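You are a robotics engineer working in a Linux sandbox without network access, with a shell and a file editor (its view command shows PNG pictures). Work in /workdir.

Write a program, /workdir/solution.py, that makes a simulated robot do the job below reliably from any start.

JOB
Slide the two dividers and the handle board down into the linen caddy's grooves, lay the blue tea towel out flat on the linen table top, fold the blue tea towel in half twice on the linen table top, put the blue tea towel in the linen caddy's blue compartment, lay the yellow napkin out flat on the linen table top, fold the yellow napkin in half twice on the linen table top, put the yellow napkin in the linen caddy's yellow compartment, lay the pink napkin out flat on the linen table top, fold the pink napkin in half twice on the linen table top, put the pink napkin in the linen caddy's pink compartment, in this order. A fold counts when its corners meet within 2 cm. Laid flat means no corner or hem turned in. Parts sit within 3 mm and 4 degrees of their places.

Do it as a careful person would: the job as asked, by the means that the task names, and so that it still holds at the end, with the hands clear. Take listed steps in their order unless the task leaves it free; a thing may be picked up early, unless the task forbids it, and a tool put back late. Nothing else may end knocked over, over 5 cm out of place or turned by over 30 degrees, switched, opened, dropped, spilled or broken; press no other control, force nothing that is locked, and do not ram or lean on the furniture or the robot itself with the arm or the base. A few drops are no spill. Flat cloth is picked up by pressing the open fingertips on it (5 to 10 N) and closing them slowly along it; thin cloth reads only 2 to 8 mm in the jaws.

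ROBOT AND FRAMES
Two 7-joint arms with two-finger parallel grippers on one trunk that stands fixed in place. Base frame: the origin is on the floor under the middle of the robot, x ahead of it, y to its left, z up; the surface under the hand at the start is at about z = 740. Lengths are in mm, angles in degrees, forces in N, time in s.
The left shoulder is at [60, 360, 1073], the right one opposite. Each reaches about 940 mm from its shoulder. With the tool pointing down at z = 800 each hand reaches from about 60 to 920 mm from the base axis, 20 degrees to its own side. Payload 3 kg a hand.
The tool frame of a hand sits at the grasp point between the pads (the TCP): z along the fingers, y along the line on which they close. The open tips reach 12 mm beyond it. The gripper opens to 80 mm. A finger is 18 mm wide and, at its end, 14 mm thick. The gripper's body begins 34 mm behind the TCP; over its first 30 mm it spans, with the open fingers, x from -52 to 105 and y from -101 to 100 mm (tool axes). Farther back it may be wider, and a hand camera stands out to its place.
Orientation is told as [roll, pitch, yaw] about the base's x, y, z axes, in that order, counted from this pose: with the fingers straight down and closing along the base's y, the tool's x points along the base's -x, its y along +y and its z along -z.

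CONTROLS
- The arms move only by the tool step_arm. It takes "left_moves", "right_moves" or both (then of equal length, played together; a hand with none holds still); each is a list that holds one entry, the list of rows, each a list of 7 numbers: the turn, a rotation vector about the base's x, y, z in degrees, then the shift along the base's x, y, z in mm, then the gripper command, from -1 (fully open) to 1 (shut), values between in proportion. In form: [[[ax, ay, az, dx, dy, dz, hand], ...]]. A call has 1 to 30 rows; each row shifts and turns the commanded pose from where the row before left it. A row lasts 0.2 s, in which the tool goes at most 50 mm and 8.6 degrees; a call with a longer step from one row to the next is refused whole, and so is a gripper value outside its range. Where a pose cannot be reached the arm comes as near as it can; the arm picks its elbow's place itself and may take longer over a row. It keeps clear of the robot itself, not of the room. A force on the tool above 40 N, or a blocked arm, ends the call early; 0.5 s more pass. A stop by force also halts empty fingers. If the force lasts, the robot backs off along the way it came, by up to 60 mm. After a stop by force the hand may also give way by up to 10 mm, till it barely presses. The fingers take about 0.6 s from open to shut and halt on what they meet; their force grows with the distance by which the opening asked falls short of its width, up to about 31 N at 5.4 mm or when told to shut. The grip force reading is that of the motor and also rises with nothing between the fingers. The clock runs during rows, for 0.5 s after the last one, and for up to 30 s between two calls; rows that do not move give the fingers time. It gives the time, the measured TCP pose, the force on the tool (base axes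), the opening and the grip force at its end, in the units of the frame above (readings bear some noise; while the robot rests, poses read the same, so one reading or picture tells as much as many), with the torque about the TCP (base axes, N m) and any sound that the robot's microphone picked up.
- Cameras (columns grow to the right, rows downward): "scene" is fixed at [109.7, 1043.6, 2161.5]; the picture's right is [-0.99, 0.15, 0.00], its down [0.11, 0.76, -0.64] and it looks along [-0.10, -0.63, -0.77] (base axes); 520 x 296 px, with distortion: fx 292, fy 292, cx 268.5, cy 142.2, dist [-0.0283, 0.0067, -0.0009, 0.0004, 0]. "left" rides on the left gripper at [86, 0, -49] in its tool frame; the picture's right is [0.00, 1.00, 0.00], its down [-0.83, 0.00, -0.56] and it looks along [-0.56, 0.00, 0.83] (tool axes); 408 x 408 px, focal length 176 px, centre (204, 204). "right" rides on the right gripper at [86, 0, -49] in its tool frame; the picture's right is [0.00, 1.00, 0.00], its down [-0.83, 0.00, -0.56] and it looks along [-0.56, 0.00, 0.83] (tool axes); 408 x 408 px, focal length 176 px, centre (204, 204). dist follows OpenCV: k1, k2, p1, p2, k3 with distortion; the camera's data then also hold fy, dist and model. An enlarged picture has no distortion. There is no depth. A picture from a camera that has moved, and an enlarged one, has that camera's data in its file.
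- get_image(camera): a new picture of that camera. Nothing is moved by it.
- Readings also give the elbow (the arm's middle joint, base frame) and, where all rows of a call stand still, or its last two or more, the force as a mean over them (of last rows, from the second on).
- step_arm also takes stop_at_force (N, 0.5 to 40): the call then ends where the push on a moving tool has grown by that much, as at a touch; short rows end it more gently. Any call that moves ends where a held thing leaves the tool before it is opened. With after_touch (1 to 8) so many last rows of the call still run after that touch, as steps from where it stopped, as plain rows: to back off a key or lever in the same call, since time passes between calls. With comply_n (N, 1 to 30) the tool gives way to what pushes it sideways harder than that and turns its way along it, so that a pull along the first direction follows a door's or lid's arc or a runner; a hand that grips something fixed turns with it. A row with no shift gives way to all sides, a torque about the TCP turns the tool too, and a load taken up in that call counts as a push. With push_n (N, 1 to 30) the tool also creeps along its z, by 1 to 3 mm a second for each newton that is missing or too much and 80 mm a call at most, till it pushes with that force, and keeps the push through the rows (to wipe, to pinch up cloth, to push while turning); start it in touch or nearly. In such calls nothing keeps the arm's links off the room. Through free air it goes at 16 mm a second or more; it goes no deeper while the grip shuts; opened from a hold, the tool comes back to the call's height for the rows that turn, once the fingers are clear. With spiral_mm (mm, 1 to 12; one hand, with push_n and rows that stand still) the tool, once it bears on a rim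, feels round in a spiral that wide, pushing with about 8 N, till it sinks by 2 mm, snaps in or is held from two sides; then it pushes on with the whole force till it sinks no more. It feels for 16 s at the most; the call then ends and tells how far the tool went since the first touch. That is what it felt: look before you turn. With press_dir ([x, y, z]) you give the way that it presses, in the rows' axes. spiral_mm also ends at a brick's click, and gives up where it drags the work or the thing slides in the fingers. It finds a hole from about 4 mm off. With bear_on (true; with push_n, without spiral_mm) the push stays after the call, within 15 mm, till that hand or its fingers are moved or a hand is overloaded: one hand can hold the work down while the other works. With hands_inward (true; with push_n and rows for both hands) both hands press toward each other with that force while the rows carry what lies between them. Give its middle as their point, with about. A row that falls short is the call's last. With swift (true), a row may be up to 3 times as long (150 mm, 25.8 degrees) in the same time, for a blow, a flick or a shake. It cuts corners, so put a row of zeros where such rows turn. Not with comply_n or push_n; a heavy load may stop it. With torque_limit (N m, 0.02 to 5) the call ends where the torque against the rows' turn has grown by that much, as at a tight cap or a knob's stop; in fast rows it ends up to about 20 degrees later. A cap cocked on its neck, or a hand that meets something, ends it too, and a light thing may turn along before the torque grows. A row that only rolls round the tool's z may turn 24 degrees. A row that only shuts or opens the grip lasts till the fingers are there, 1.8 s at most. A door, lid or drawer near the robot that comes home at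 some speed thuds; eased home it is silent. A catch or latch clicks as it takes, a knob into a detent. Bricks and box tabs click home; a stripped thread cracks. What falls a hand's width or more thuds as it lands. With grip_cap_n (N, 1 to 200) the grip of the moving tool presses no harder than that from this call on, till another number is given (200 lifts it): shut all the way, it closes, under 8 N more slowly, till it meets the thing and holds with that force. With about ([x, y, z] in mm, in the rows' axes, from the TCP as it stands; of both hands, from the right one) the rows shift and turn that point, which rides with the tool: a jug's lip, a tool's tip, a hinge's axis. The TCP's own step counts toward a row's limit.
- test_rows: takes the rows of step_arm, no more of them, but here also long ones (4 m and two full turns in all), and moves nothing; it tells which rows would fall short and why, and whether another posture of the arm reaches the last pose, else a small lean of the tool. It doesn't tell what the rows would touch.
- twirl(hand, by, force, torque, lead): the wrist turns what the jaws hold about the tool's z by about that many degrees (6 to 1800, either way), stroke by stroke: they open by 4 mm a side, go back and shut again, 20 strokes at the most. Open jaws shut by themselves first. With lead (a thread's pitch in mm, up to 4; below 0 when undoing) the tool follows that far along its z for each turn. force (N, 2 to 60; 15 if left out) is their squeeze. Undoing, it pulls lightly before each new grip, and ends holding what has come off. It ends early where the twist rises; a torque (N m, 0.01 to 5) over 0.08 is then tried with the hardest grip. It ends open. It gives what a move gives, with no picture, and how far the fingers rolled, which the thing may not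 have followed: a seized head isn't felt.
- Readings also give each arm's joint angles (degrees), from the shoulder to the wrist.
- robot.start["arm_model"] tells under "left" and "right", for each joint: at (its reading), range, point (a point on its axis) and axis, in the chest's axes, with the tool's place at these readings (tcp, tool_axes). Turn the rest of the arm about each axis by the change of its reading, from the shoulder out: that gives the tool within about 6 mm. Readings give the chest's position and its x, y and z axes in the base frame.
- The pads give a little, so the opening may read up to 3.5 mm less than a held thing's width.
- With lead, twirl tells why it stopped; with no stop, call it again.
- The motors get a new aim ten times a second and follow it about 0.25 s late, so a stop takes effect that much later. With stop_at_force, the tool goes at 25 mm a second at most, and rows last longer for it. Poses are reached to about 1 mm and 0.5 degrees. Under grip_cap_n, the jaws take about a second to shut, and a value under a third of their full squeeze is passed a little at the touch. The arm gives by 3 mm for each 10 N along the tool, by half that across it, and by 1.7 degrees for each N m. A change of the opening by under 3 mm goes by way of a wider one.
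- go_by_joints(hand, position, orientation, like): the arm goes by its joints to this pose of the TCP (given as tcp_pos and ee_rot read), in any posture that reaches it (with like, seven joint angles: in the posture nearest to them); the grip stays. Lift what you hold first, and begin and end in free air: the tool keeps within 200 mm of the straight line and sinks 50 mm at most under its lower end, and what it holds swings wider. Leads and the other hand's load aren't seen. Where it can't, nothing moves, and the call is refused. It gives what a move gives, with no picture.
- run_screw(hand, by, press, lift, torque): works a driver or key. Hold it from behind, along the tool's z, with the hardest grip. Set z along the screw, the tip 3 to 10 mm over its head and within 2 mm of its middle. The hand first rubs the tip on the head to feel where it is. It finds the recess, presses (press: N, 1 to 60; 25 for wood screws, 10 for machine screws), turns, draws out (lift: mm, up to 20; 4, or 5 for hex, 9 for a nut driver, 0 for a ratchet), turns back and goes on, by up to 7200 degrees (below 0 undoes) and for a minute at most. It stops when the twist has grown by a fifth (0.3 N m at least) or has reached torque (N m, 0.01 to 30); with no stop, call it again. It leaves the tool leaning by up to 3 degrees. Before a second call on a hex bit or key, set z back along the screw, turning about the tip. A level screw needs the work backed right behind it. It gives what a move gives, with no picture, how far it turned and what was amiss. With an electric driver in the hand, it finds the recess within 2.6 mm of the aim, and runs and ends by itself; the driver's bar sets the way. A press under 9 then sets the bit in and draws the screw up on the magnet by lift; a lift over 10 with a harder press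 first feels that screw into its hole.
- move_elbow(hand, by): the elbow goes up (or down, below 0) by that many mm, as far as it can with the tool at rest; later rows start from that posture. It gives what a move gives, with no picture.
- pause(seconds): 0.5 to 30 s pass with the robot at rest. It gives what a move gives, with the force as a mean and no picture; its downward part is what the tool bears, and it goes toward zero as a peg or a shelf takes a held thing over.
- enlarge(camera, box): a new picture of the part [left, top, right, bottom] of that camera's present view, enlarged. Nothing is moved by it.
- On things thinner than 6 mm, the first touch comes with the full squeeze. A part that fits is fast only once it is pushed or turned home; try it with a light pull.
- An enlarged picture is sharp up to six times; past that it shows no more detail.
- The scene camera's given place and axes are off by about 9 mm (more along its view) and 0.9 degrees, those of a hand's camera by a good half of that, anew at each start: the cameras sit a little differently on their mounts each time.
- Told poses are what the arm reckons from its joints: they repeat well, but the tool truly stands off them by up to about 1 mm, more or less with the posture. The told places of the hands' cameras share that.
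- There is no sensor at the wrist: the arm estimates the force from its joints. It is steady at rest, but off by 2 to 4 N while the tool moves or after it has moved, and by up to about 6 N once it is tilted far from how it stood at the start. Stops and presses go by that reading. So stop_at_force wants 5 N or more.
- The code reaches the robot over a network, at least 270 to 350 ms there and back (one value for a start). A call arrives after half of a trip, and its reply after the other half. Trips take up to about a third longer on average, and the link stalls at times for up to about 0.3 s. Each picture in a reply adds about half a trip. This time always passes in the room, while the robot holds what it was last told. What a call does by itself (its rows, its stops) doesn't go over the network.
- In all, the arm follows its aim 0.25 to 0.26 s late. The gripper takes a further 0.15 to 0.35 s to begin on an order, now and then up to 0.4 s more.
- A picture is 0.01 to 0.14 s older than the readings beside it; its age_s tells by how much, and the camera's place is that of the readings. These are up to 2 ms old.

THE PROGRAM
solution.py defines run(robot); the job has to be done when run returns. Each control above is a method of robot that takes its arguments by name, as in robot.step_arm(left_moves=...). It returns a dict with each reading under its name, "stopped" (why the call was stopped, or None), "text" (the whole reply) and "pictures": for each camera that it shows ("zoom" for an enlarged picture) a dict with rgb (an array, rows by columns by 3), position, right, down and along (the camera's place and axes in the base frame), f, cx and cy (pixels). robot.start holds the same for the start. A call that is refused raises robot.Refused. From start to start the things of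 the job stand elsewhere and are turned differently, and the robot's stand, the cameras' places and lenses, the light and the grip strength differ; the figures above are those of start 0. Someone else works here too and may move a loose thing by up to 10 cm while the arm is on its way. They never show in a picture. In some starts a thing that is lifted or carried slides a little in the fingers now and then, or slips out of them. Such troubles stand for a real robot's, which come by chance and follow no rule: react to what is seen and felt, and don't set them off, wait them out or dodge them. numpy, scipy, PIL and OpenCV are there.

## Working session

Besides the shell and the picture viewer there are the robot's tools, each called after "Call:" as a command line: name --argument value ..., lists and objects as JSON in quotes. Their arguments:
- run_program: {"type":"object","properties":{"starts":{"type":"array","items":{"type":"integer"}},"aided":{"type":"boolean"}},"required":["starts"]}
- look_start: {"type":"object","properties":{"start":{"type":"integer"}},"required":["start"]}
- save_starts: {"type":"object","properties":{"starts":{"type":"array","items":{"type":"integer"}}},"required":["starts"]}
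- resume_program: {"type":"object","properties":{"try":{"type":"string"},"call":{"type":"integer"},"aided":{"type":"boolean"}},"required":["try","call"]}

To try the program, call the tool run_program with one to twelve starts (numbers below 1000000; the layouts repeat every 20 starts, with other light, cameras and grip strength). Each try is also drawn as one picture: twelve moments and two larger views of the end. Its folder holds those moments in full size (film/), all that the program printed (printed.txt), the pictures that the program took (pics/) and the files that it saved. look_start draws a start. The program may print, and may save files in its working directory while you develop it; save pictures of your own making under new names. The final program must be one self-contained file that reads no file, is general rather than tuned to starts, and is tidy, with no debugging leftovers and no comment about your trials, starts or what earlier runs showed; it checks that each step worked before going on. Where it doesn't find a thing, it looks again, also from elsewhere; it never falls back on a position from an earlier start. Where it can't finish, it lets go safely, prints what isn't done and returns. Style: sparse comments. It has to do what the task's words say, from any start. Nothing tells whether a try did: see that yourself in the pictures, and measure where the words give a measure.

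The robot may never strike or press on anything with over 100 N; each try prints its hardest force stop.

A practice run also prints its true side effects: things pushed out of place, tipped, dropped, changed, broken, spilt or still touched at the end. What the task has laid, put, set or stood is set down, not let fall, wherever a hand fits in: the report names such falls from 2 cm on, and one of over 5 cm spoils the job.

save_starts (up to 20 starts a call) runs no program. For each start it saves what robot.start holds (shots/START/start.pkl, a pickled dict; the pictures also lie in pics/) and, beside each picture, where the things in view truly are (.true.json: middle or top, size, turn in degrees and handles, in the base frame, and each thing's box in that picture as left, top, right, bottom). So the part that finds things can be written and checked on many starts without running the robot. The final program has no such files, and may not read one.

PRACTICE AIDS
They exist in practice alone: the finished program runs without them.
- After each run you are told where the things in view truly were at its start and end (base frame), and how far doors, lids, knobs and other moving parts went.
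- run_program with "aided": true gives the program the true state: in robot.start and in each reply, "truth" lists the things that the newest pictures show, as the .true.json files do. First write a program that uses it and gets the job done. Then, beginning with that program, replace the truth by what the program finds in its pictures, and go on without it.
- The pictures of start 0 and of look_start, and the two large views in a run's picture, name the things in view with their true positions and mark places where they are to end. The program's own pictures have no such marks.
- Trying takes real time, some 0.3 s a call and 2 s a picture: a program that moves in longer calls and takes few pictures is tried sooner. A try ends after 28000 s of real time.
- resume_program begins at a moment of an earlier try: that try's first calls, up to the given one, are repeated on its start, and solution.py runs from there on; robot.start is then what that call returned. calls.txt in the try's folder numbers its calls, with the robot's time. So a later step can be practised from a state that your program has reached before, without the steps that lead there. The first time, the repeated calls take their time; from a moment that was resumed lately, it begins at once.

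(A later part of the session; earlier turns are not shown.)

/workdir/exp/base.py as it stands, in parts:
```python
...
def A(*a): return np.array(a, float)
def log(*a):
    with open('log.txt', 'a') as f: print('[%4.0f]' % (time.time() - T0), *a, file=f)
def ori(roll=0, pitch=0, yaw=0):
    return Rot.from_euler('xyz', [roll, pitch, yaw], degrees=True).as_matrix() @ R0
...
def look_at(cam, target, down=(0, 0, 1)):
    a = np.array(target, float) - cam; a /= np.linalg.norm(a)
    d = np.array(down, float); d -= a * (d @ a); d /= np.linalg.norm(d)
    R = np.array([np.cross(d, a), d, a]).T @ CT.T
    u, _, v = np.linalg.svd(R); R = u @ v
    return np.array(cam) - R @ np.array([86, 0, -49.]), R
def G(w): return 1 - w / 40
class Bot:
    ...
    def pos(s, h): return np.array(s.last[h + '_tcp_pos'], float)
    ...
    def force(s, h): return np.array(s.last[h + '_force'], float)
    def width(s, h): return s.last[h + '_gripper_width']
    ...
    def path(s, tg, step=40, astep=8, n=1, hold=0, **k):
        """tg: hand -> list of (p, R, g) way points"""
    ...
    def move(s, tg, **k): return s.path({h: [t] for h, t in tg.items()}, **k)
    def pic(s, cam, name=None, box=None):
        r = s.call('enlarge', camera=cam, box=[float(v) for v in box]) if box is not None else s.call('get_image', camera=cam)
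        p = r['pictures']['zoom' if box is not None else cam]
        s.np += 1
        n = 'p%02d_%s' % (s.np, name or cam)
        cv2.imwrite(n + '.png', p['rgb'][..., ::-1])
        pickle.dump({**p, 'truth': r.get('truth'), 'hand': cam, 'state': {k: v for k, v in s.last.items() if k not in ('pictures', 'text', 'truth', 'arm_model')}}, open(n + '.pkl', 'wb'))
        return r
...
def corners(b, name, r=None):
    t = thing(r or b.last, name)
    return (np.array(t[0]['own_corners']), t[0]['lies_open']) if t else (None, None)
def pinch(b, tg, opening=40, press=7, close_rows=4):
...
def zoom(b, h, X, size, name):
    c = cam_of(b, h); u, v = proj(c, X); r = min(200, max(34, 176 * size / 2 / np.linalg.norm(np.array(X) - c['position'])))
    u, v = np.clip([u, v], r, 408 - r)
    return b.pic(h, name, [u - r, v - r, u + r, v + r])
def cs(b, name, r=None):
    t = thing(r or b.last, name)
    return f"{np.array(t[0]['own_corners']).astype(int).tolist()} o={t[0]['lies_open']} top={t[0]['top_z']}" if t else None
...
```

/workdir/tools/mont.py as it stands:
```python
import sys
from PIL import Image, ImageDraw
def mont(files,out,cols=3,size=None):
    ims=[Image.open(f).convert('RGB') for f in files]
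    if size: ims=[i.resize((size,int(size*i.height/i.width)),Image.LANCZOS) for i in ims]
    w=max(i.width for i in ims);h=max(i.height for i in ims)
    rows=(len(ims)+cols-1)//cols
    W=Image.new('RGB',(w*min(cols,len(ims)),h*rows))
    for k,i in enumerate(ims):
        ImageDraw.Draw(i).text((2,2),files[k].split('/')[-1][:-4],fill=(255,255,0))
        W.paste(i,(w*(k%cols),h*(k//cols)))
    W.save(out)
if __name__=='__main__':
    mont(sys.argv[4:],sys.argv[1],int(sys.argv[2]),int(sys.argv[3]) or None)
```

Call:
resume_program --try "010_start28" --call 63 --aided true

```text
start 28: the program ran to its end; ended at 251 s after 50 calls; force stops 0; side effects: ln caddy is still touched; picture: runs/012_start28/film.png
truly, at the start (base frame, mm): caddy handle board middle [787.0, -100.0, 780.0], turned -89.0 degrees; white divider middle [711.0, -101.0, 765.0], turned -89.0 degrees; white divider middle [749.0, -100.0, 765.0], turned -89.0 degrees; blue tea towel middle [550.0, 7.0, 756.0], its own corners [[515.0, 61.0, 741.0], [432.0, -31.0, 741.0], [628.0, -35.0, 741.0], [572.0, 133.0, 741.0]], 41% lying open; linen table top top [674.0, -11.0, 740.0], turned -90.0 degrees; linen caddy's blue compartment top [626.0, -395.0, 748.0], turned -90.0 degrees; yellow napkin middle [453.0, 332.0, 758.0], its own corners [[382.0, 415.0, 743.0], [359.0, 297.0, 741.0], [455.0, 259.0, 744.0], [570.0, 369.0, 745.0]], 34% lying open; linen caddy's yellow compartment top [460.0, -395.0, 748.0], turned -90.0 degrees; pink napkin middle [717.0, 392.0, 757.0], its own corners [[744.0, 501.0, 749.0], [724.0, 430.0, 741.0], [716.0, 244.0, 741.0], [649.0, 431.0, 741.0]], 36% lying open; linen caddy's pink compartment top [792.0, -395.0, 748.0], turned -90.0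 degrees
truly, at the end (base frame, mm): caddy handle board middle [807.0, -100.0, 780.0], turned -89.0 degrees; white divider middle [726.0, -101.0, 765.0], turned -89.0 degrees; white divider middle [764.0, -100.0, 765.0], turned -89.0 degrees; blue tea towel middle [621.0, -402.0, 782.0], its own corners [[569.0, -427.0, 751.0], [556.0, -412.0, 749.0], [598.0, -419.0, 749.0], [670.0, -391.0, 749.0]], 15% lying open; linen table top top [674.0, -11.0, 740.0], turned -90.0 degrees; linen caddy's blue compartment top [626.0, -395.0, 748.0], turned -90.0 degrees; yellow napkin middle [453.0, 332.0, 758.0], its own corners [[382.0, 415.0, 743.0], [359.0, 297.0, 741.0], [455.0, 259.0, 744.0], [570.0, 369.0, 745.0]], 34% lying open; linen caddy's yellow compartment top [460.0, -395.0, 748.0], turned -90.0 degrees; pink napkin middle [577.0, -8.0, 749.0], its own corners [[543.0, 92.0, 741.0], [521.0, 90.0, 741.0], [512.0, -114.0, 741.0], [563.0, -60.0, 741.0]], 37% lying open; slotted holder middle [764.0, -100.0, 748.0], turned -89.0 degrees; linen caddy middle [626.0, -395.0, 779.0], turned -90.0 degrees; caddy leaflet middle [923.0, 51.0, 873.0], turned -90.0 degrees
```

```bash
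cd /workdir && cut -c1-220 runs/012_start28/log.txt; python3 tools/mont.py view/a.png 4 306 runs/012_start28/p0[2-5]*.png
```

```text
[   7] STOP stopped in row 20 (right hand): the arm was blocked (hand on something outside); the commanded pose is now the measured one
[   9] [[541, 106, 741], [503, 90, 741], [499, -163, 741], [539, -119, 741]] o=0.51 top=757.0
[  38] pinch W=80 p=8 i=0 754.0/8.8 -> 754.1/8.0 w=3.5 g=2.4 dt=5.9
[  38] [[555, 79, 741], [515, 62, 741], [515, -137, 741], [547, -94, 741]] o=0.37 top=773.0
[  55] again w=3.5 g=3.0 cap60 w=3.5 g=2.7 z770 w=3.4 g=2.2 z815 w=3.4 g=2.5 [[538, 42, 741], [505, 18, 741], [528, -111, 741], [560, -71, 741]] o=0.27 top=835.0
[  83] [[533, 83, 741], [502, 64, 741], [515, -100, 741], [561, -45, 741]] o=0.34 top=782.0
[ 107] pinch W=80 p=5 i=0 754.7/5.6 -> 755.5/4.3 w=4.5 g=22.2 dt=4.3
[ 107] [[537, 51, 741], [505, 35, 741], [567, -94, 741], [564, -50, 741]] o=0.23 top=781.0
[ 126] again w=4.5 g=22.0 cap60 w=4.5 g=22.1 z770 w=4.3 g=22.1 z815 w=4.3 g=22.0 [[536, 34, 741], [505, 14, 741], [559, -90, 780], [560, -48, 801]] o=0.19 top=841.0
[ 147] [[526, 71, 741], [502, 52, 741], [528, -117, 742], [550, -50, 741]] o=0.33 top=776.0
[ 164] pinch W=70 p=12 i=0 754.3/12.7 -> 754.4/10.8 w=7.7 g=18.9 dt=2.7
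[ 164] [[535, 47, 741], [508, 32, 741], [547, -99, 747], [555, -25, 741]] o=0.22 top=787.0
[ 181] again w=7.7 g=19.4 cap60 w=7.7 g=19.6 z770 w=4.0 g=21.9 z815 w=4.0 g=21.8 [[535, 30, 741], [519, -16, 744], [526, -71, 759], [551, -21, 790]] o=0.17 top=850.0
[ 205] [[529, 69, 741], [508, 45, 741], [507, -105, 743], [560, -50, 741]] o=0.33 top=778.0
[ 229] pinch W=70 p=8 i=0 754.4/7.1 -> 754.5/8.3 w=3.5 g=22.3 dt=4.6
[ 229] [[537, 47, 741], [513, 27, 741], [522, -89, 743], [561, -23, 740]] o=0.21 top=797.0
[ 252] again w=3.5 g=21.8 cap60 w=3.5 g=21.8 z770 w=3.5 g=21.7 z815 w=3.5 g=22.0 [[542, 37, 741], [513, 11, 747], [529, -74, 755], [550, -23, 772]] o=0.16 top=852.0
[ 290] [[543, 92, 741], [521, 90, 741], [512, -114, 741], [563, -60, 741]] o=0.37 top=778.0
```

View /workdir/view/a.png

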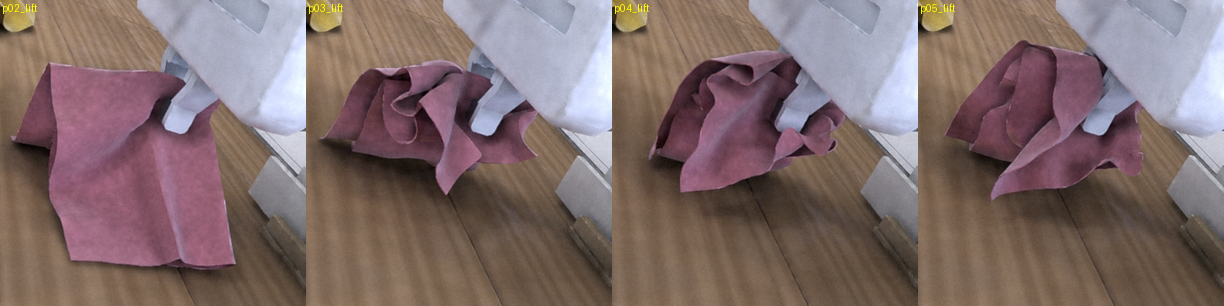

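```bash
cd /workdir && for d in runs/007_start2*; do paste -d' ' <(grep pressed $d/log.txt | sed -E 's/.* t=([0-9.]+) .*f=\[(.*)\] w.*/t0=\1 f=\2/') <(grep closed $d/log.txt | sed -E 's/.*closed ([0-9]) .* t=([0-9.]+) .*(w=.*)/mode=\1 t=\2 \3/'); done; for d in runs/006_start2*; do paste -d' ' <(grep pressed $d/log.txt | sed -E 's/.* t=([0-9.]+) .*/t0=\1/') <(grep closed $d/log.txt | sed -E 's/.* t=([0-9.]+) .*(w=.*)/t=\1 \2/'); done; sed -n '53,57p' runs/009_start28/calls.txt
```

```text
t0=4.9 f=-0.1  0.8  6.3 mode=0 t=10.7 w=0.0 g=0.0
t0=30.9 f=-1.3  0.7  0.5 mode=0 t=32.3 w=0.0 g=28.1
t0=18.6 f=-2.  -0.7  6.1 mode=1 t=20.6 w=6.6 g=27.0
t0=48.4 f=0.  1.  1.4 mode=1 t=50.4 w=0.0 g=5.8
t0=19.1 f=-1.4  0.2  5.4 mode=2 t=24.9 w=1.6 g=0.8
t0=47.7 f=-1.5  2.4 -0.7 mode=2 t=49.2 w=0.0 g=32.4
t0=4.7 f=1.  0.4 4.9 mode=1 t=6.5 w=0.0 g=20.4
t0=31.0 f=0.8 1.6 4.9 mode=1 t=36.8 w=1.7 g=0.9
t0=19.3 f=-0.1 -1.2  2.8 mode=2 t=20.8 w=1.4 g=37.9
t0=41.5 f=-0.4  1.7  0.7 mode=2 t=42.9 w=0.0 g=29.4
t0=20.8 f=-1.7 -1.5  5.6 mode=0 t=26.6 w=1.6 g=1.0
t0=49.5 f= 1.1  0.  -1.7 mode=0 t=51.1 w=0.0 g=17.6
t0=5.5 f=-1.   1.4  6.6 mode=2 t=11.4 w=0.7 g=2.3
t0=34.0 f=-1.4 -1.6 -1.8 mode=2 t=35.9 w=0.0 g=26.9
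t0=19.4 f=-0.8 -1.8  4.7 mode=0 t=22.1 w=0.0 g=19.6
t0=46.0 f=-1.1 -0.3  0.7 mode=0 t=47.5 w=0.0 g=19.5
t0=23.4 f= 1.1 -1.6  7.  mode=1 t=29.3 w=2.6 g=5.0
t0=55.4 f=-0.1 -0.7  7.5 mode=1 t=61.3 w=2.6 g=2.9
t0=73.0 t=85.0 w=3.5 g=12.5
t0=95.6 t=102.7 w=4.2 g=12.7
t0=93.2 t=97.3 w=3.8 g=43.4
t0=92.7 t=95.3 w=7.0 g=16.1
t0=98.0 t=105.8 w=3.6 g=16.4
t0=93.2 t=96.0 w=3.6 g=8.2
t0=96.2 t=99.3 w=4.2 g=13.5
t0=94.1 t=99.6 w=3.1 g=35.3
53 132.8 s step_arm
54 135.3 s step_arm
55 135.7 s get_image
56 141.8 s step_arm
57 142.2 s get_image
```

```bash
cd /workdir
cat >> exp/base.py <<'E'
def press(b, H, f=7):
    for i in range(4):
        b.move({h: (None,) for h in H}, n=5, push_n=f)
        if all(b.force(h)[2] > f - 2.5 for h in H): break
    return i
def pinch4(b, tg, W=40, f=7, z=758, mid=8, above=830):
    H = list(tg)
    b.path({h: [([*xy[:2], above], R, G(W)), ([*xy[:2], z], R)] for h, (xy, R) in tg.items()}, step=35)
    i = press(b, H, f); t = b.last['time_s']; n = int(W / 10)
    b.path({h: [(None, None, G(W + (mid - W) * (k + 1) / n)) for k in range(n)] for h in H}, push_n=f, hold=2)
    w1 = [b.width(h) for h in H]; t1 = b.last['time_s']
    b.path({h: [(b.pos(h) + [0, 0, 2],), (None, None, 1)] for h in H})
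    log(f'pinch i={i} w1={w1} dt={t1-t:.1f}+{b.last["time_s"]-t1:.1f}', [(b.width(h), b.last[h + '_finger_force']) for h in H])
def unpinch(b, H, W=50, f=5):
    b.move({h: ([*b.pos(h)[:2], 756],) for h in H}, step=8)
    press(b, H, f); n = int(W / 10)
    b.path({h: [(None, None, G(W * (k + 1) / n)) for k in range(n)] for h in H}, push_n=f, hold=2)
    b.move({h: (b.pos(h) + [0, 0, 70],) for h in H})
def stretch(b, lim):
    f0 = b.force('right')[1] - b.force('left')[1]
    for n in range(12):
        gap = (b.pos('left') - b.pos('right'))[1]; f = b.force('right')[1] - b.force('left')[1] - f0
        if f > 4 or gap > lim: break
        b.move({'left': (b.pos('left') + [0, 3, 0],), 'right': (b.pos('right') - [0, 3, 0],)}, hold=2)
    log(f'stretch n={n} gap={gap:.0f} f={f:.1f}')
def sides(C): return np.round(np.linalg.norm(C - np.roll(C, -1, 0), axis=1)).tolist()
E
cat > exp/e11.py <<'E'
def run(robot):
    b = Bot(robot); N = 'pink napkin'; H = ('left', 'right'); sg = {'left': 1, 'right': -1}
    C, o = corners(b, N, robot.start); L = 254
    for it, (var, s) in enumerate((('a', -1), ('b', 1), ('a', 1), ('b', -1))):
        if it == 2: s = -1
        if it == 3: s = 1
        e = sorted(C, key=lambda c: -s * c[0])[:2]; e.sort(key=lambda c: -c[1]); P = dict(zip(H, e))
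        if var == 'a': tg = {h: (P[h][:2] + [-s * 25, -sg[h] * 12], ori(0, 0, -90 * sg[h])) for h in H}; gap = L - 24; ins = 25
        else: tg = {h: (P[h][:2] + [-s * 22, -sg[h] * 22], ori(0, 0, -90 * sg[h] + 45 * s * sg[h])) for h in H}; gap = L - 44; ins = 22
        pinch4(b, tg, W=36, above=860)
        x0, x1 = (680, 420) if s < 0 else (385, 645); D = L - ins; y = -30
        if var == 'b': gap -= 8
        b.path({h: [([*b.pos(h)[:2], 800],), ([(x0 + b.pos(h)[0]) / 2, y + sg[h] * (gap - 6) / 2, 760 + D],), ([x0, y + sg[h] * (gap - 6) / 2, 775 + D],)] for h in H}, step=30, hold=2)
        stretch(b, gap + 12)
        r = b.pic('left', 'hang') if it < 2 else None
        way = [(x0 + s * 50, 752 + D - 30), (x1 - s * 25, 785), (x1, 765)]
        b.path({h: [([x, b.pos(h)[1], z],) for x, z in way] for h in H}, step=20); log('down', cs(b, N))
        if it < 2: zoom(b, 'left', b.pos('left'), 130, 'down')
        unpinch(b, H, 50)
        b.move({'right': ([450, -400, 1000], ori(0, 0, 45), -1), 'left': look_at(A(540, 150, 1000), A(540, -30, 740), (0, 1, 0)) + (-1,)})
        r = zoom(b, 'left', (540, -30, 745), 360, 'flat'); C, o = corners(b, N, r); log(var, s, cs(b, N, r), sides(C))
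E
cat exp/base.py exp/e11.py > solution.py
```

```text
(no output)
```

Call:
resume_program --try "008_start28" --call 51 --aided true

```text
start 28: the program ran to its end; ended at 292 s after 66 calls; force stops 0; side effects: none; picture: runs/013_start28/film.png
truly, at the start (base frame, mm): caddy handle board middle [787.0, -100.0, 780.0], turned -89.0 degrees; white divider middle [711.0, -101.0, 765.0], turned -89.0 degrees; white divider middle [749.0, -100.0, 765.0], turned -89.0 degrees; blue tea towel middle [550.0, 7.0, 756.0], its own corners [[515.0, 61.0, 741.0], [432.0, -31.0, 741.0], [628.0, -35.0, 741.0], [572.0, 133.0, 741.0]], 41% lying open; linen table top top [674.0, -11.0, 740.0], turned -90.0 degrees; linen caddy's blue compartment top [626.0, -395.0, 748.0], turned -90.0 degrees; yellow napkin middle [453.0, 332.0, 758.0], its own corners [[382.0, 415.0, 743.0], [359.0, 297.0, 741.0], [455.0, 259.0, 744.0], [570.0, 369.0, 745.0]], 34% lying open; linen caddy's yellow compartment top [460.0, -395.0, 748.0], turned -90.0 degrees; pink napkin middle [717.0, 392.0, 757.0], its own corners [[744.0, 501.0, 749.0], [724.0, 430.0, 741.0], [716.0, 244.0, 741.0], [649.0, 431.0, 741.0]], 36% lying open; linen caddy's pink compartment top [792.0, -395.0, 748.0], turned -90.0 degrees
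truly, at the end (base frame, mm): caddy handle board middle [807.0, -100.0, 780.0], turned -89.0 degrees; white divider middle [726.0, -101.0, 765.0], turned -89.0 degrees; white divider middle [764.0, -100.0, 765.0], turned -89.0 degrees; blue tea towel middle [625.0, -405.0, 777.0], its own corners [[571.0, -429.0, 751.0], [556.0, -412.0, 749.0], [598.0, -419.0, 749.0], [670.0, -391.0, 749.0]], 15% lying open; linen table top top [674.0, -11.0, 740.0], turned -90.0 degrees; linen caddy's blue compartment top [626.0, -395.0, 748.0], turned -90.0 degrees; yellow napkin middle [448.0, 331.0, 757.0], its own corners [[399.0, 420.0, 742.0], [357.0, 297.0, 741.0], [451.0, 248.0, 744.0], [564.0, 378.0, 745.0]], 36% lying open; linen caddy's yellow compartment top [460.0, -395.0, 748.0], turned -90.0 degrees; pink napkin middle [526.0, -133.0, 751.0], its own corners [[566.0, -70.0, 741.0], [426.0, -105.0, 741.0], [456.0, -168.0, 741.0], [673.0, -152.0, 741.0]], 40% lying open; linen caddy's pink compartment top [792.0, -395.0, 748.0], turned -90.0 degrees; linen caddy middle [626.0, -395.0, 779.0], turned -90.0 degrees; slotted holder middle [764.0, -100.0, 748.0], turned -89.0 degrees; caddy leaflet middle [923.0, 51.0, 873.0], turned -90.0 degrees
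```

```bash
cd /workdir && cut -c1-220 runs/013_start28/log.txt; python3 tools/mont.py view/a.png 4 306 runs/013_start28/p0*.png
```

```text
[  24] pinch i=0 w1=[8.5, 6.9] dt=2.6+6.1 [(1.9, 10.5), (1.8, 17.0)]
[  38] stretch n=1 gap=230 f=5.1
[  51] down [[622, 116, 741], [426, 93, 740], [416, -156, 741], [637, -132, 755]] o=0.88 top=765.0
[  79] TEXT ['left hand out of reach, approached as far as the arm can: row 23 (row 23: joint 5, 6 at its end (1 is at the shoulder); short by 7.0 mm and 7.0 degrees)']
[  80] a -1 [[616, 119, 741], [420, 81, 741], [412, -149, 746], [636, -127, 753]] o=0.86 top=756.0 [200.0, 230.0, 225.0, 247.0]
[  82] TEXT ['left hand out of reach, approached as far as the arm can: row 1 (row 1: joint 5, 6 at its end (1 is at the shoulder); short by 4.0 mm and 7.0 degrees)']
[  91] pinch i=3 w1=[7.7, 7.0] dt=2.4+1.7 [(0.0, 17.3), (0.0, 17.1)]
[  95] STOP stopped in row 6 (left hand): the arm was blocked (forearm on something outside); the commanded pose is now the measured one
[  95] stretch n=0 gap=470 f=0.0
[ 105] TEXT ['left hand out of reach, approached as far as the arm can: row 20 (row 20: joint 5, 6 at its end (1 is at the shoulder); short by 21.0 mm and 1.0 degrees)']
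[ 105] down [[616, 119, 741], [420, 81, 741], [412, -149, 746], [636, -127, 753]] o=0.86 top=756.0
[ 111] STOP stopped in row 3 (left hand): the arm was blocked (forearm on something outside); the commanded pose is now the measured one
[ 114] STOP stopped in row 4 (left hand): the arm was blocked (forearm on something outside); the commanded pose is now the measured one
[ 118] STOP stopped in row 3 (left hand): the arm was blocked (forearm on something outside); the commanded pose is now the measured one
[ 121] STOP stopped in row 4 (left hand): the arm was blocked; the commanded pose is now the measured one
[ 126] STOP stopped in row 4 (left hand): the arm was blocked (forearm on something outside); the commanded pose is now the measured one
[ 130] STOP stopped in row 1 (left hand): the arm was blocked; the commanded pose is now the measured one
[ 136] TEXT ['left hand out of reach, approached as far as the arm can: row 2 (row 2: joint 5, 6 at its end (1 is at the shoulder); short by 8.0 mm and 1.0 degrees)']
[ 138] b 1 [[616, 119, 741], [420, 81, 741], [412, -149, 746], [636, -127, 753]] o=0.86 top=756.0 [200.0, 230.0, 225.0, 247.0]
[ 175] pinch i=1 w1=[8.5, 6.7] dt=3.7+6.5 [(1.9, 22.1), (1.9, 3.8)]
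[ 190] stretch n=1 gap=227 f=5.6
[ 200] down [[576, 160, 741], [404, 92, 741], [410, -140, 742], [636, -83, 756]] o=0.81 top=766.0
[ 222] a -1 [[574, 152, 741], [381, 95, 741], [385, -137, 741], [630, -90, 756]] o=0.89 top=762.0 [201.0, 232.0, 250.0, 249.0]
[ 237] STOP stopped in row 3 (left hand): the held thing left the tool; the commanded pose is now the measured one
[ 250] pinch i=0 w1=[22.6, 9.0] dt=2.7+6.2 [(0.0, 8.0), (1.9, 16.0)]
[ 273] stretch n=4 gap=220 f=1.2
[ 287] down [[560, -71, 741], [421, -106, 741], [458, -166, 741], [655, -155, 741]] o=0.41 top=776.0
[ 316] b 1 [[566, -70, 741], [426, -105, 741], [456, -168, 741], [673, -152, 741]] o=0.4 top=776.0 [144.0, 70.0, 218.0, 135.0]
```

View /workdir/view/a.png

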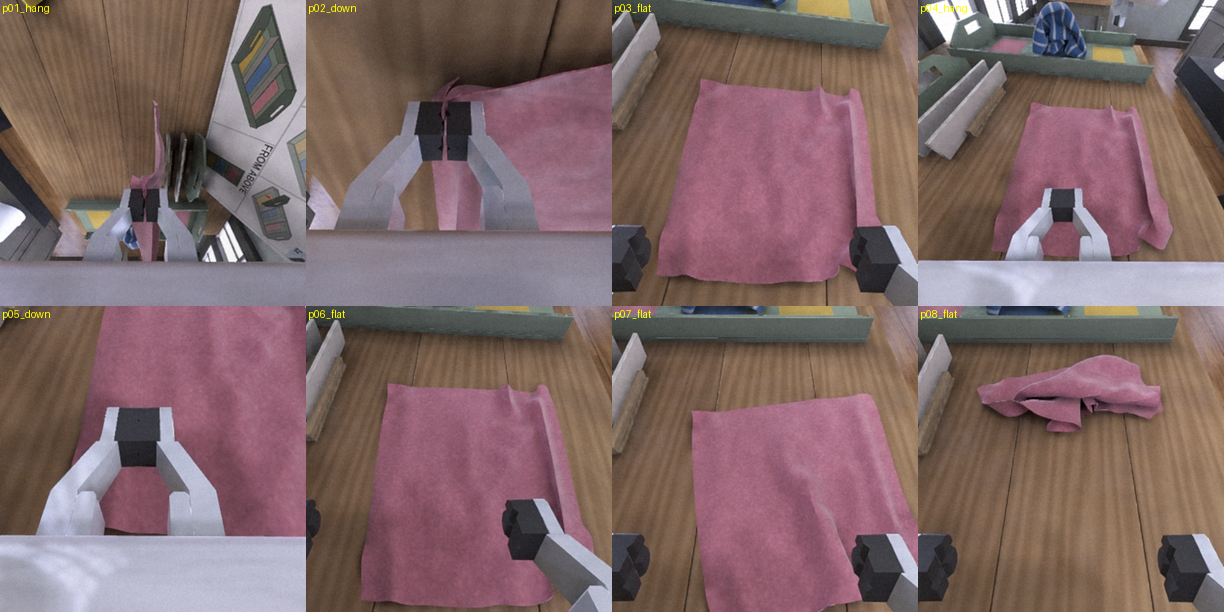

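```bash
cd /workdir
python3 - <<'E'
import pickle,json,numpy as np
s=pickle.load(open('shots/0/start.pkl','rb'))
m=s['arm_model']['left']
print(json.dumps(m)[:1500])
for k in range(20):
    t=json.load(open(f'shots/{k}/pics/000_scene.true.json'))['things']
    d={x['name']:x for x in t}
    T=d['linen table top']['top']
    print(k,[int(v) for v in T[:2]],end=' | ')
E
```

```text
{"at": [5.77, -23.76, 8.46, 142.73, 3.88, 60.89, 11.64], "range": [[-164.0, 164.0], [-99.0, 99.0], [-164.0, 164.0], [6.0, 174.0], [-164.0, 164.0], [-33.0, 179.0], [-209.0, 119.0]], "point": [[60.0, 360.0, 0.0], [60.0, 360.0, 0.0], [-66.7, 372.8, 289.2], [6.4, 353.2, 322.1], [373.0, 272.0, 207.0], [373.0, 272.0, 207.0], [459.2, 254.3, 99.9]], "axis": [[0.0, 0.0, -1.0], [0.1006, 0.9949, 0.0], [0.4009, -0.0405, -0.9152], [0.2335, 0.9706, 0.0593], [-0.8555, 0.176, 0.487], [0.2017, 0.9795, 0.0002], [0.0006, -0.0003, 1.0]], "slides": [false, false, false, false, false, false, false], "tcp": [459.1, 254.4, -0.1], "tool_axes": [[-1.0, -0.0001, 0.0006], [-0.0001, 1.0, 0.0003], [-0.0006, 0.0003, -1.0]]}
0 [724, -11] | 1 [624, 39] | 2 [674, -61] | 3 [674, -11] | 4 [674, -111] | 5 [724, 89] | 6 [674, -111] | 7 [724, 39] | 8 [674, -11] | 9 [574, 139] | 10 [774, -11] | 11 [724, -61] | 12 [724, -61] | 13 [674, 139] | 14 [724, -11] | 15 [624, -11] | 16 [724, 39] | 17 [724, -61] | 18 [674, 139] | 19 [674, -111] | 
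```

```bash
cd /workdir && python3 tools/mont.py view/a.png 5 245 $(for k in $(seq 0 19); do echo shots/$k/pics/000_left.png; done)
```

```text
(no output)
```

View /workdir/view/a.png

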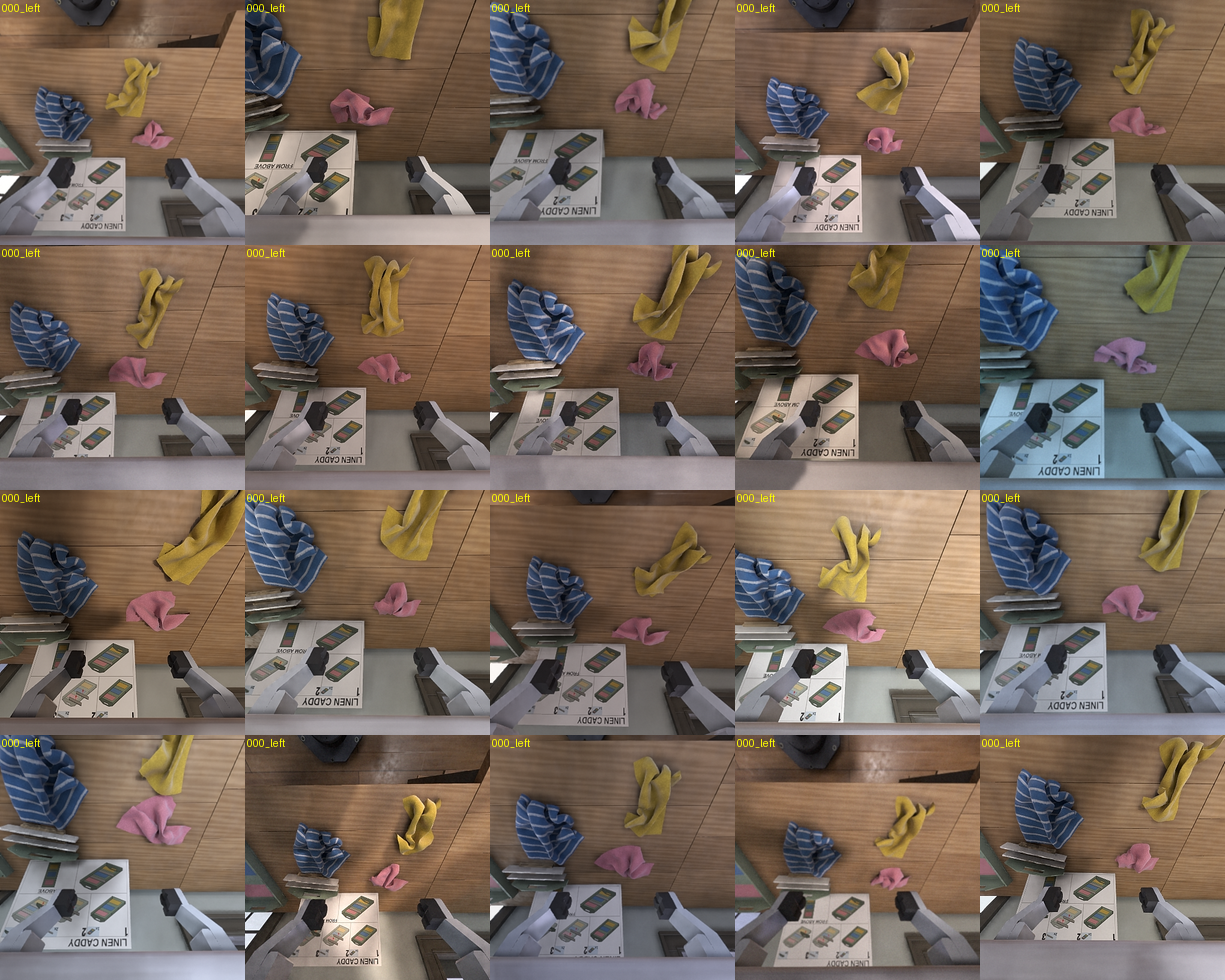

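```bash
cd /workdir && mkdir -p dev && cat > dev/col.py <<'E'
import pickle,json,numpy as np,cv2
def proj(p,X):
    q=np.array(X,float)-p['position']; return np.stack([p['cx']+p['f']*(q@p['right'])/(q@p['along']),p['cy']+p['f']*(q@p['down'])/(q@p['along'])],-1)
H=np.zeros((400,400,3),np.float32)
for k in range(20):
    s=pickle.load(open(f'shots/{k}/start.pkl','rb')); p=s['pictures']['left']
    p={a:np.array(b) for a,b in p.items()}
    d={x['name']:x for x in json.load(open(f'shots/{k}/pics/000_scene.true.json'))['things']}
    tx,ty,_=d['linen table top']['top']
    im=cv2.GaussianBlur(p['rgb'].astype(np.float32),(0,0),.8)+4
    L=np.log(im); uv=np.stack([L[...,0]-L[...,1],L[...,2]-L[...,1]],-1)
    m=np.zeros(im.shape[:2],np.uint8)
    cv2.fillPoly(m,[proj(p,[[tx-330,ty-100,740],[tx+20,ty-100,740],[tx+120,ty+530,740],[tx-330,ty+530,740]]).astype(np.int32)],1)
    t=np.median(uv[m>0],0)
    out=[]
    for n in ('blue tea towel','yellow napkin','pink napkin'):
        c=proj(p,np.array(d[n]['centre'])+[0,0,10]).astype(int); 
        if 6<c[0]<400 and 6<c[1]<400: out.append(np.round(np.median(uv[c[1]-6:c[1]+7,c[0]-6:c[0]+7].reshape(-1,2),0)-t,2).tolist())
    if k%3==0: print(k,np.round(t,2),[[round(v,2) for v in o] for o in out])
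    q=uv[m>0]-t
    h,_,_=np.histogram2d(q[:,1],q[:,0],400,[[-1.3,1.3],[-1.7,.9]]); H[...,k%3]+=h
cv2.imwrite('view/a.png',cv2.resize(np.clip(np.log1p(H)*45,0,255).astype(np.uint8),(600,600)))
E
python3 dev/col.py
```

```text
0 [ 0.25 -0.27] [[-0.33, 0.51], [-0.03, -0.48], [0.21, 0.38]]
3 [ 0.25 -0.2 ] [[-0.36, 0.49], [-0.04, -0.43], [0.22, 0.35]]
6 [ 0.3  -0.32] [[-0.4, 0.54], [-0.04, -0.4], [0.23, 0.37]]
9 [-0.04 -0.08] [[-0.45, 0.57], [-0.01, -0.55], [0.21, 0.34]]
12 [ 0.26 -0.25] [[-0.34, 0.5], [-0.03, -0.39], [0.19, 0.38]]
15 [ 0.16 -0.17] [[-0.48, 0.58], [0.2, 0.34]]
18 [ 0.25 -0.26] [[-0.34, 0.46], [-0.02, -0.39], [0.21, 0.36]]
```

View /workdir/view/a.png

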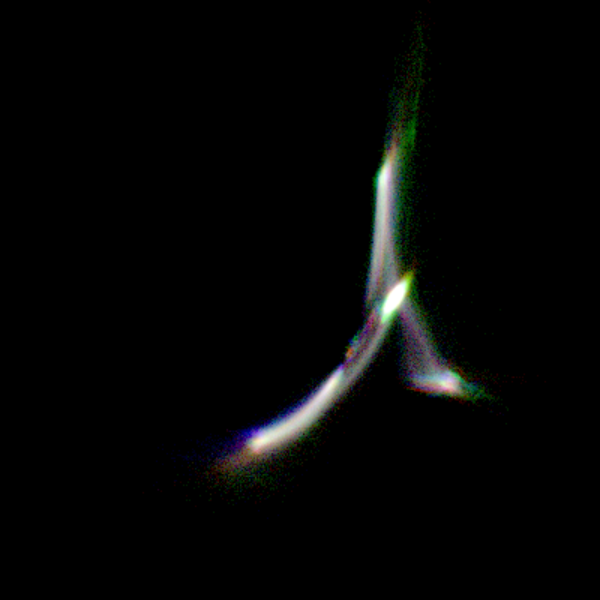

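```bash
mkdir -p /workdir/src && cd /workdir
cat > src/a_core.py <<'E'
"""Fit the linen caddy's boards, then lay out, fold and stow the three cloths."""
from collections import namedtuple

import cv2
import numpy as np
from scipy.optimize import least_squares
from scipy.spatial.transform import Rotation

TABLE = 740.0
TIP = 12.0
DOWN = TABLE + TIP + 2
HANDS = ('left', 'right')
SIDE = {'left': 1, 'right': -1}
OTHER = {'left': 'right', 'right': 'left'}
CAMERA_AT = np.array([86.0, 0.0, -49.0])
CAMERA_AXES = np.array([[0, 1, 0], [-0.827, 0, -0.562], [-0.562, 0, 0.827]]).T
SHUT = 0.0

# A way point: position, (roll, pitch, yaw) and opening; None keeps the last value.
Way = namedtuple('Way', 'at turn opening', defaults=(None, None, None))


class Failed(Exception):
    """A step could not be done."""


def vec(*values):
    return np.array(values, float)


def norm(v):
    return float(np.linalg.norm(v))


def unit(v):
    return np.asarray(v, float) / max(norm(v), 1e-9)


def heading(v):
    return float(np.degrees(np.arctan2(v[1], v[0])))


def along(angle):
    return vec(np.cos(np.radians(angle)), np.sin(np.radians(angle)))


def wrap(angle, middle=0.0, period=360.0):
    return middle + (angle - middle + period / 2) % period - period / 2


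def tool_axes(turn):
    return Rotation.from_euler('xyz', turn, degrees=True).as_matrix() @ np.diag([-1.0, 1.0, -1.0])


def closing_along(hand, angle):
    """The upright orientation, camera outboard, whose fingers close along this heading."""
    return vec(0, 0, wrap(angle + 90, -80 * SIDE[hand], 180))


class Arms:
    """Moves the two hands through way points and keeps their latest readings."""

    def __init__(self, robot):
        self.robot = robot
        self.now = dict(robot.start)
        self.opening = {h: self.width(h) if self.width(h) > 10 else SHUT for h in HANDS}

    def at(self, hand):
        return np.array(self.now[hand + '_tcp_pos'], float)

    def turn(self, hand):
        roll, pitch, yaw = self.now[hand + '_ee_rot']
        return vec(roll, pitch, wrap(yaw, -60 * SIDE[hand]))

    def force(self, hand):
        return np.array(self.now[hand + '_force'], float)

    def width(self, hand):
        return float(self.now[hand + '_gripper_width'])

    def rows(self, ways, step, least):
        pose = {h: (self.at(h), self.turn(h)) for h in ways}
        opening = dict(self.opening)
        rows = {h: [] for h in ways}
        for points in zip(*ways.values()):
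            legs, count = {}, least
            for hand, point in zip(ways, points):
                at, turn = pose[hand]
                to = at if point.at is None else np.array(point.at, float)
                to_turn = turn if point.turn is None else np.array(point.turn, float)
                if point.opening is not None:
                    opening[hand] = point.opening
                legs[hand] = (to - at, turn, to_turn - turn)
                pose[hand] = (to, to_turn)
                count = max(count, norm(to - at) / step, (norm(to_turn - turn) + 1e-9) / 7.5)
            count = int(np.ceil(count))
            for hand, (shift, turn, change) in legs.items():
                for i in range(count):
                    a, b = (tool_axes(turn + change * k / count) for k in (i, i + 1))
                    spin = Rotation.from_matrix(b @ a.T).as_rotvec(degrees=True)
                    grip = np.clip(1 - opening[hand] / 40, -1, 1)
                    rows[hand].append([float(v) for v in (*spin, *(shift / count), grip)])
        return rows, opening

    def follow(self, ways, step=45.0, least=1, rest=0, **options):
        """Runs the way points; gives why the move ended early or fell short, else None."""
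        rows, self.opening = self.rows(ways, step, least)
        for hand in rows:
            rows[hand] += [[0.0] * 6 + rows[hand][-1][6:]] * rest
        trouble = None
        for i in range(0, len(rows[hand]), 30):
            moves = {h + '_moves': [rows[h][i:i + 30]] for h in rows}
            reply = self.robot.step_arm(**moves, **options)
            self.now.update(reply)
            if reply['stopped']:
                return reply['stopped']
            if 'out of reach' in reply['text']:
                trouble = 'out of reach'
        return trouble

    def move(self, ways, **options):
        return self.follow({h: [way] for h, way in ways.items()}, **options)

    def shift(self, hands, by, **options):
        return self.move({h: Way(self.at(h) + by) for h in hands}, **options)

    def grip(self, hands, opening, **options):
        return self.move({h: Way(opening=opening) for h in hands}, **options)

    def press(self, hands, force):
        for _ in range(4):
            self.move({h: Way() for h in hands}, least=4, push_n=force)
            if all(self.force(h)[2] > force - 2 for h in hands):
                return True
        return False
E
cat > src/b_view.py <<'E'


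class View:
    """A picture with its camera's pose, corrected by the mount's measured error."""

    def __init__(self, picture, mount=np.zeros(6)):
        self.rgb = picture.get('rgb')
        self.f, self.centre = float(picture['f']), vec(picture['cx'], picture['cy'])
        self.told = (np.array(picture['position'], float),
                     np.array([picture['right'], picture['down'], picture['along']], float).T)
        self.correct(mount)

    def correct(self, mount):
        position, axes = self.told
        self.position = position + axes @ mount[:3]
        self.axes = axes @ Rotation.from_rotvec(mount[3:], degrees=True).as_matrix()

    def pixel(self, points):
        local = (np.asarray(points, float) - self.position) @ self.axes
        return self.centre + self.f * local[..., :2] / np.maximum(local[..., 2:], 1e-3)

    def ray(self, pixels):
        flat = (np.asarray(pixels, float) - self.centre) / self.f
        return np.concatenate([flat, np.ones_like(flat[..., :1])], -1) @ self.axes.T

    def ground(self, pixels, z):
        ray = self.ray(pixels)
        return self.position + ray * (z - self.position[2]) / ray[..., 2:]

    def sample(self, points):
        """The colours seen at these points; NaN outside the picture."""
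        pixel = (self.pixel(points) - 0.5).astype(np.float32)
        return cv2.remap(self.rgb.astype(np.float32), pixel[..., 0], pixel[..., 1], cv2.INTER_LINEAR,
                         borderMode=cv2.BORDER_CONSTANT, borderValue=(np.nan,) * 3)


class Plan:
    """A view mapped onto a level plane: rows run along x, columns along y, 1 mm apart."""

    def __init__(self, view, low, high, z):
        self.low = np.array(low, float)
        x, y = np.meshgrid(np.arange(low[0], high[0]), np.arange(low[1], high[1]), indexing='ij')
        self.xy = np.stack([x, y], -1)
        self.rgb = view.sample(np.dstack([self.xy, np.full(x.shape, z)]))
        self.seen = np.isfinite(self.rgb).all(-1)
        self.rgb = np.nan_to_num(self.rgb)

    def outline(self, mask):
        contours = cv2.findContours(mask.astype(np.uint8), cv2.RETR_EXTERNAL, cv2.CHAIN_APPROX_NONE)[0]
        return max(contours, key=cv2.contourArea)[:, 0, ::-1] + self.low if contours else None


def chroma(rgb, blur=1.2):
    logs = np.log(cv2.GaussianBlur(rgb.astype(np.float32), (0, 0), blur) + 4)
    return np.stack([logs[..., 0] - logs[..., 1], logs[..., 2] - logs[..., 1]], -1)


def commonest(tints):
    """The densest tint among these."""
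    counts, u, v = np.histogram2d(*tints.T, 100, [[-1, 1], [-1, 1]])
    i, j = np.unravel_index(cv2.GaussianBlur(counts, (0, 0), 1.5).argmax(), counts.shape)
    return vec(u[i] + 0.01, v[j] + 0.01)


def cloth_mask(plan, colour, wood):
    """Where the plan shows this cloth; tints are taken against the table's."""
    tint = chroma(plan.rgb) - wood
    near = plan.seen & (np.linalg.norm(tint, axis=-1) < 0.15)
    if near.sum() > 2000:
        tint -= np.median(tint[near], 0)
    u, v = np.moveaxis(tint, -1, 0)
    if colour == 'yellow':
        core, rim = v + 1.3 * u < -0.36, v + 1.3 * u < -0.23
    elif colour == 'pink':
        core, rim = (v + 1.3 * u > 0.45) & (u > 0.08), (v + 1.3 * u > 0.3) & (u > -0.02)
    else:
        core, rim = (v - u > 0.85) & (v + u > -0.25), (v - u > 0.38) & (u < -0.12)
    core = cv2.morphologyEx((core & plan.seen).astype(np.uint8), cv2.MORPH_OPEN, np.ones((3, 3)))
    reach = cv2.dilate(core, cv2.getStructuringElement(cv2.MORPH_ELLIPSE, (25, 25)))
    mask = cv2.morphologyEx((rim & plan.seen & (reach > 0)).astype(np.uint8), cv2.MORPH_CLOSE, np.ones((3, 3)))
    return cv2.morphologyEx(mask, cv2.MORPH_OPEN, np.ones((3, 3)))


Corner = namedtuple('Corner', 'at inward quality index arms ends')


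class Shape:
    """A cloth's outline on the table, with the points of it that look like corners."""

    def __init__(self, outline):
        closed = np.vstack([outline, outline[:1]]).astype(float)
        if cv2.contourArea(closed.astype(np.float32), True) < 0:
            closed = closed[::-1]
        closed[:-1] = sum(np.roll(closed[:-1], k, 0) for k in range(-2, 3)) / 5
        closed[-1] = closed[0]
        length = np.r_[0, np.cumsum(np.linalg.norm(np.diff(closed, axis=0), axis=1))]
        self.points = np.stack([np.interp(np.arange(0, length[-1]), length, c) for c in closed.T], -1)
        self.contour = self.points.astype(np.float32)
        moments = cv2.moments(self.contour)
        self.area = moments['m00']
        self.middle = vec(moments['m10'], moments['m01']) / max(self.area, 1)
        self.corners = self.find_corners()

    def stretch(self, start, sense, first, last):
        return self.points[(start + sense * np.arange(first, last)) % len(self.points)]

    def depth(self, point):
        return cv2.pointPolygonTest(self.contour, (float(point[0]), float(point[1])), True)

    def straight_end(self, start, sense):
        """How far the outline runs straight from here."""
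        best = 20
        for count in range(25, min(450, len(self.points) // 2), 5):
            run = self.stretch(start, sense, 3, count)
            way = unit(run[-1] - run[0])
            if np.abs((run - run[0]) @ vec(-way[1], way[0])).max() > 4 + 0.012 * count:
                break
            best = count
        return (start + sense * best) % len(self.points)

    def find_corners(self):
        back = self.points - np.roll(self.points, 14, 0)
        ahead = np.roll(self.points, -14, 0) - self.points
        bend = np.degrees(np.arctan2(back[:, 0] * ahead[:, 1] - back[:, 1] * ahead[:, 0], (back * ahead).sum(1)))
        peak = np.max([np.roll(bend, k) for k in range(-12, 13)], 0)
        corners = []
        for i in np.flatnonzero((bend > 30) & (bend >= peak)):
            arms, anchors, rough = [], [], 0.0
            for sense in (1, -1):
                run = self.stretch(i, sense, 5, 36)
                _, spread, axes = np.linalg.svd(run - run.mean(0))
                arms.append(axes[0] * np.sign(axes[0] @ (run[-1] - run[0])))
                anchors.append(run.mean(0))
                rough = max(rough, spread[1] / np.sqrt(len(run)))
            angle = np.degrees(np.arccos(np.clip(arms[0] @ arms[1], -1, 1)))
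            tip = self.points[i]
            blunt = 10.0
            if 25 < angle < 155:
                t = np.linalg.solve(np.array([arms[0], -arms[1]]).T, anchors[1] - anchors[0])
                blunt = norm(anchors[0] + t[0] * arms[0] - tip)
                if blunt < 6:
                    tip = anchors[0] + t[0] * arms[0]
            quality = np.exp(-((angle - 90) / 18) ** 2 - (rough / 1.8) ** 2 - (blunt / 7) ** 2)
            ends = [self.straight_end(i, sense) for sense in (1, -1)]
            corners.append(Corner(tip, unit(arms[0] + arms[1]), float(quality), i, arms, ends))
        return corners


class Eyes:
    """Takes pictures with the hands' cameras."""

    def __init__(self, robot, arms):
        self.robot, self.arms = robot, arms
        self.mount = {h: np.zeros(6) for h in HANDS}
        self.wood = {}

    def pose_for(self, camera, turn):
        """The way point that puts the hand's camera at this place."""
        return Way(np.array(camera, float) - tool_axes(turn) @ CAMERA_AT, turn)

    def whole(self, hand):
        return View(self.robot.get_image(camera=hand)['pictures'][hand], self.mount[hand])

    def close_up(self, hand, points):
        """An enlarged picture that just holds these points."""
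        axes = tool_axes(self.arms.turn(hand))
        right, down, ahead = (axes @ CAMERA_AXES).T
        guess = View(dict(position=self.arms.at(hand) + axes @ CAMERA_AT, right=right, down=down,
                          along=ahead, f=176, cx=204, cy=204), self.mount[hand])
        pixels = np.clip(guess.pixel(points), 0, 408)
        low, high = pixels.min(0), pixels.max(0)
        half = np.clip((high - low).max() / 2, 34, 204)
        middle = np.clip((low + high) / 2, half, 408 - half)
        box = [float(v) for v in (*(middle - half), *(middle + half))]
        return View(self.robot.enlarge(camera=hand, box=box)['pictures']['zoom'], self.mount[hand])

    def plan(self, hand, low, high, z=TABLE + 2):
        box = [(x, y, z) for x in (low[0], high[0]) for y in (low[1], high[1])]
        return Plan(self.close_up(hand, box), low, high, z)
E
cat > dev/t_shape.py <<'E'
import sys,pickle,glob
exec(open('src/a_core.py').read()+open('src/b_view.py').read())
def draw(plan,sh,truth=None):
    im=np.clip(plan.rgb*1.2,0,255).astype(np.uint8)[...,::-1].copy()
    P=lambda p:tuple(int(round(v)) for v in (np.array(p[:2])-plan.low)[::-1])
    if sh is not None:
        cv2.polylines(im,[(sh.points-plan.low)[:,::-1].astype(np.int32)],True,(0,255,0),1)
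        for c in sh.corners:
            if c.quality>.1:
                cv2.circle(im,P(c.at),4,(0,0,255),-1); cv2.putText(im,'%.1f'%c.quality,P(c.at-c.inward*20),0,.5,(255,255,255),1)
    if truth is not None:
        for i,c in enumerate(truth): cv2.drawMarker(im,P(c),(255,255,0),cv2.MARKER_TILTED_CROSS,10,2)
    return im
if __name__=='__main__':
    out=[]
    for f in sorted(glob.glob('runs/007_*/p*_kite.pkl'))[:9]:
        p=pickle.load(open(f,'rb')); k=int(f.split('start')[1][:2])%20; name=['blue tea towel','yellow napkin','pink napkin'][k%3]
        t=[x for x in p['truth'] if x['name']==name]
        if not t: continue
        c=np.array(t[0]['centre']); plan=Plan(View(p),c[:2]-[170,230],c[:2]+[170,230],742)
        wood=commonest(chroma(plan.rgb)[plan.seen]); o=plan.outline(cloth_mask(plan,name.split()[0],wood))
        out.append(draw(plan,Shape(o) if o is not None else None,t[0]['own_corners']))
    while len(out)%3: out.append(out[0]*0)
    cv2.imwrite('view/a.png',cv2.resize(np.vstack([np.hstack(out[i:i+3]) for i in range(0,len(out),3)]),None,fx=.8,fy=.8,interpolation=cv2.INTER_AREA))
E
python3 dev/t_shape.py
```

```text
(no output)
```

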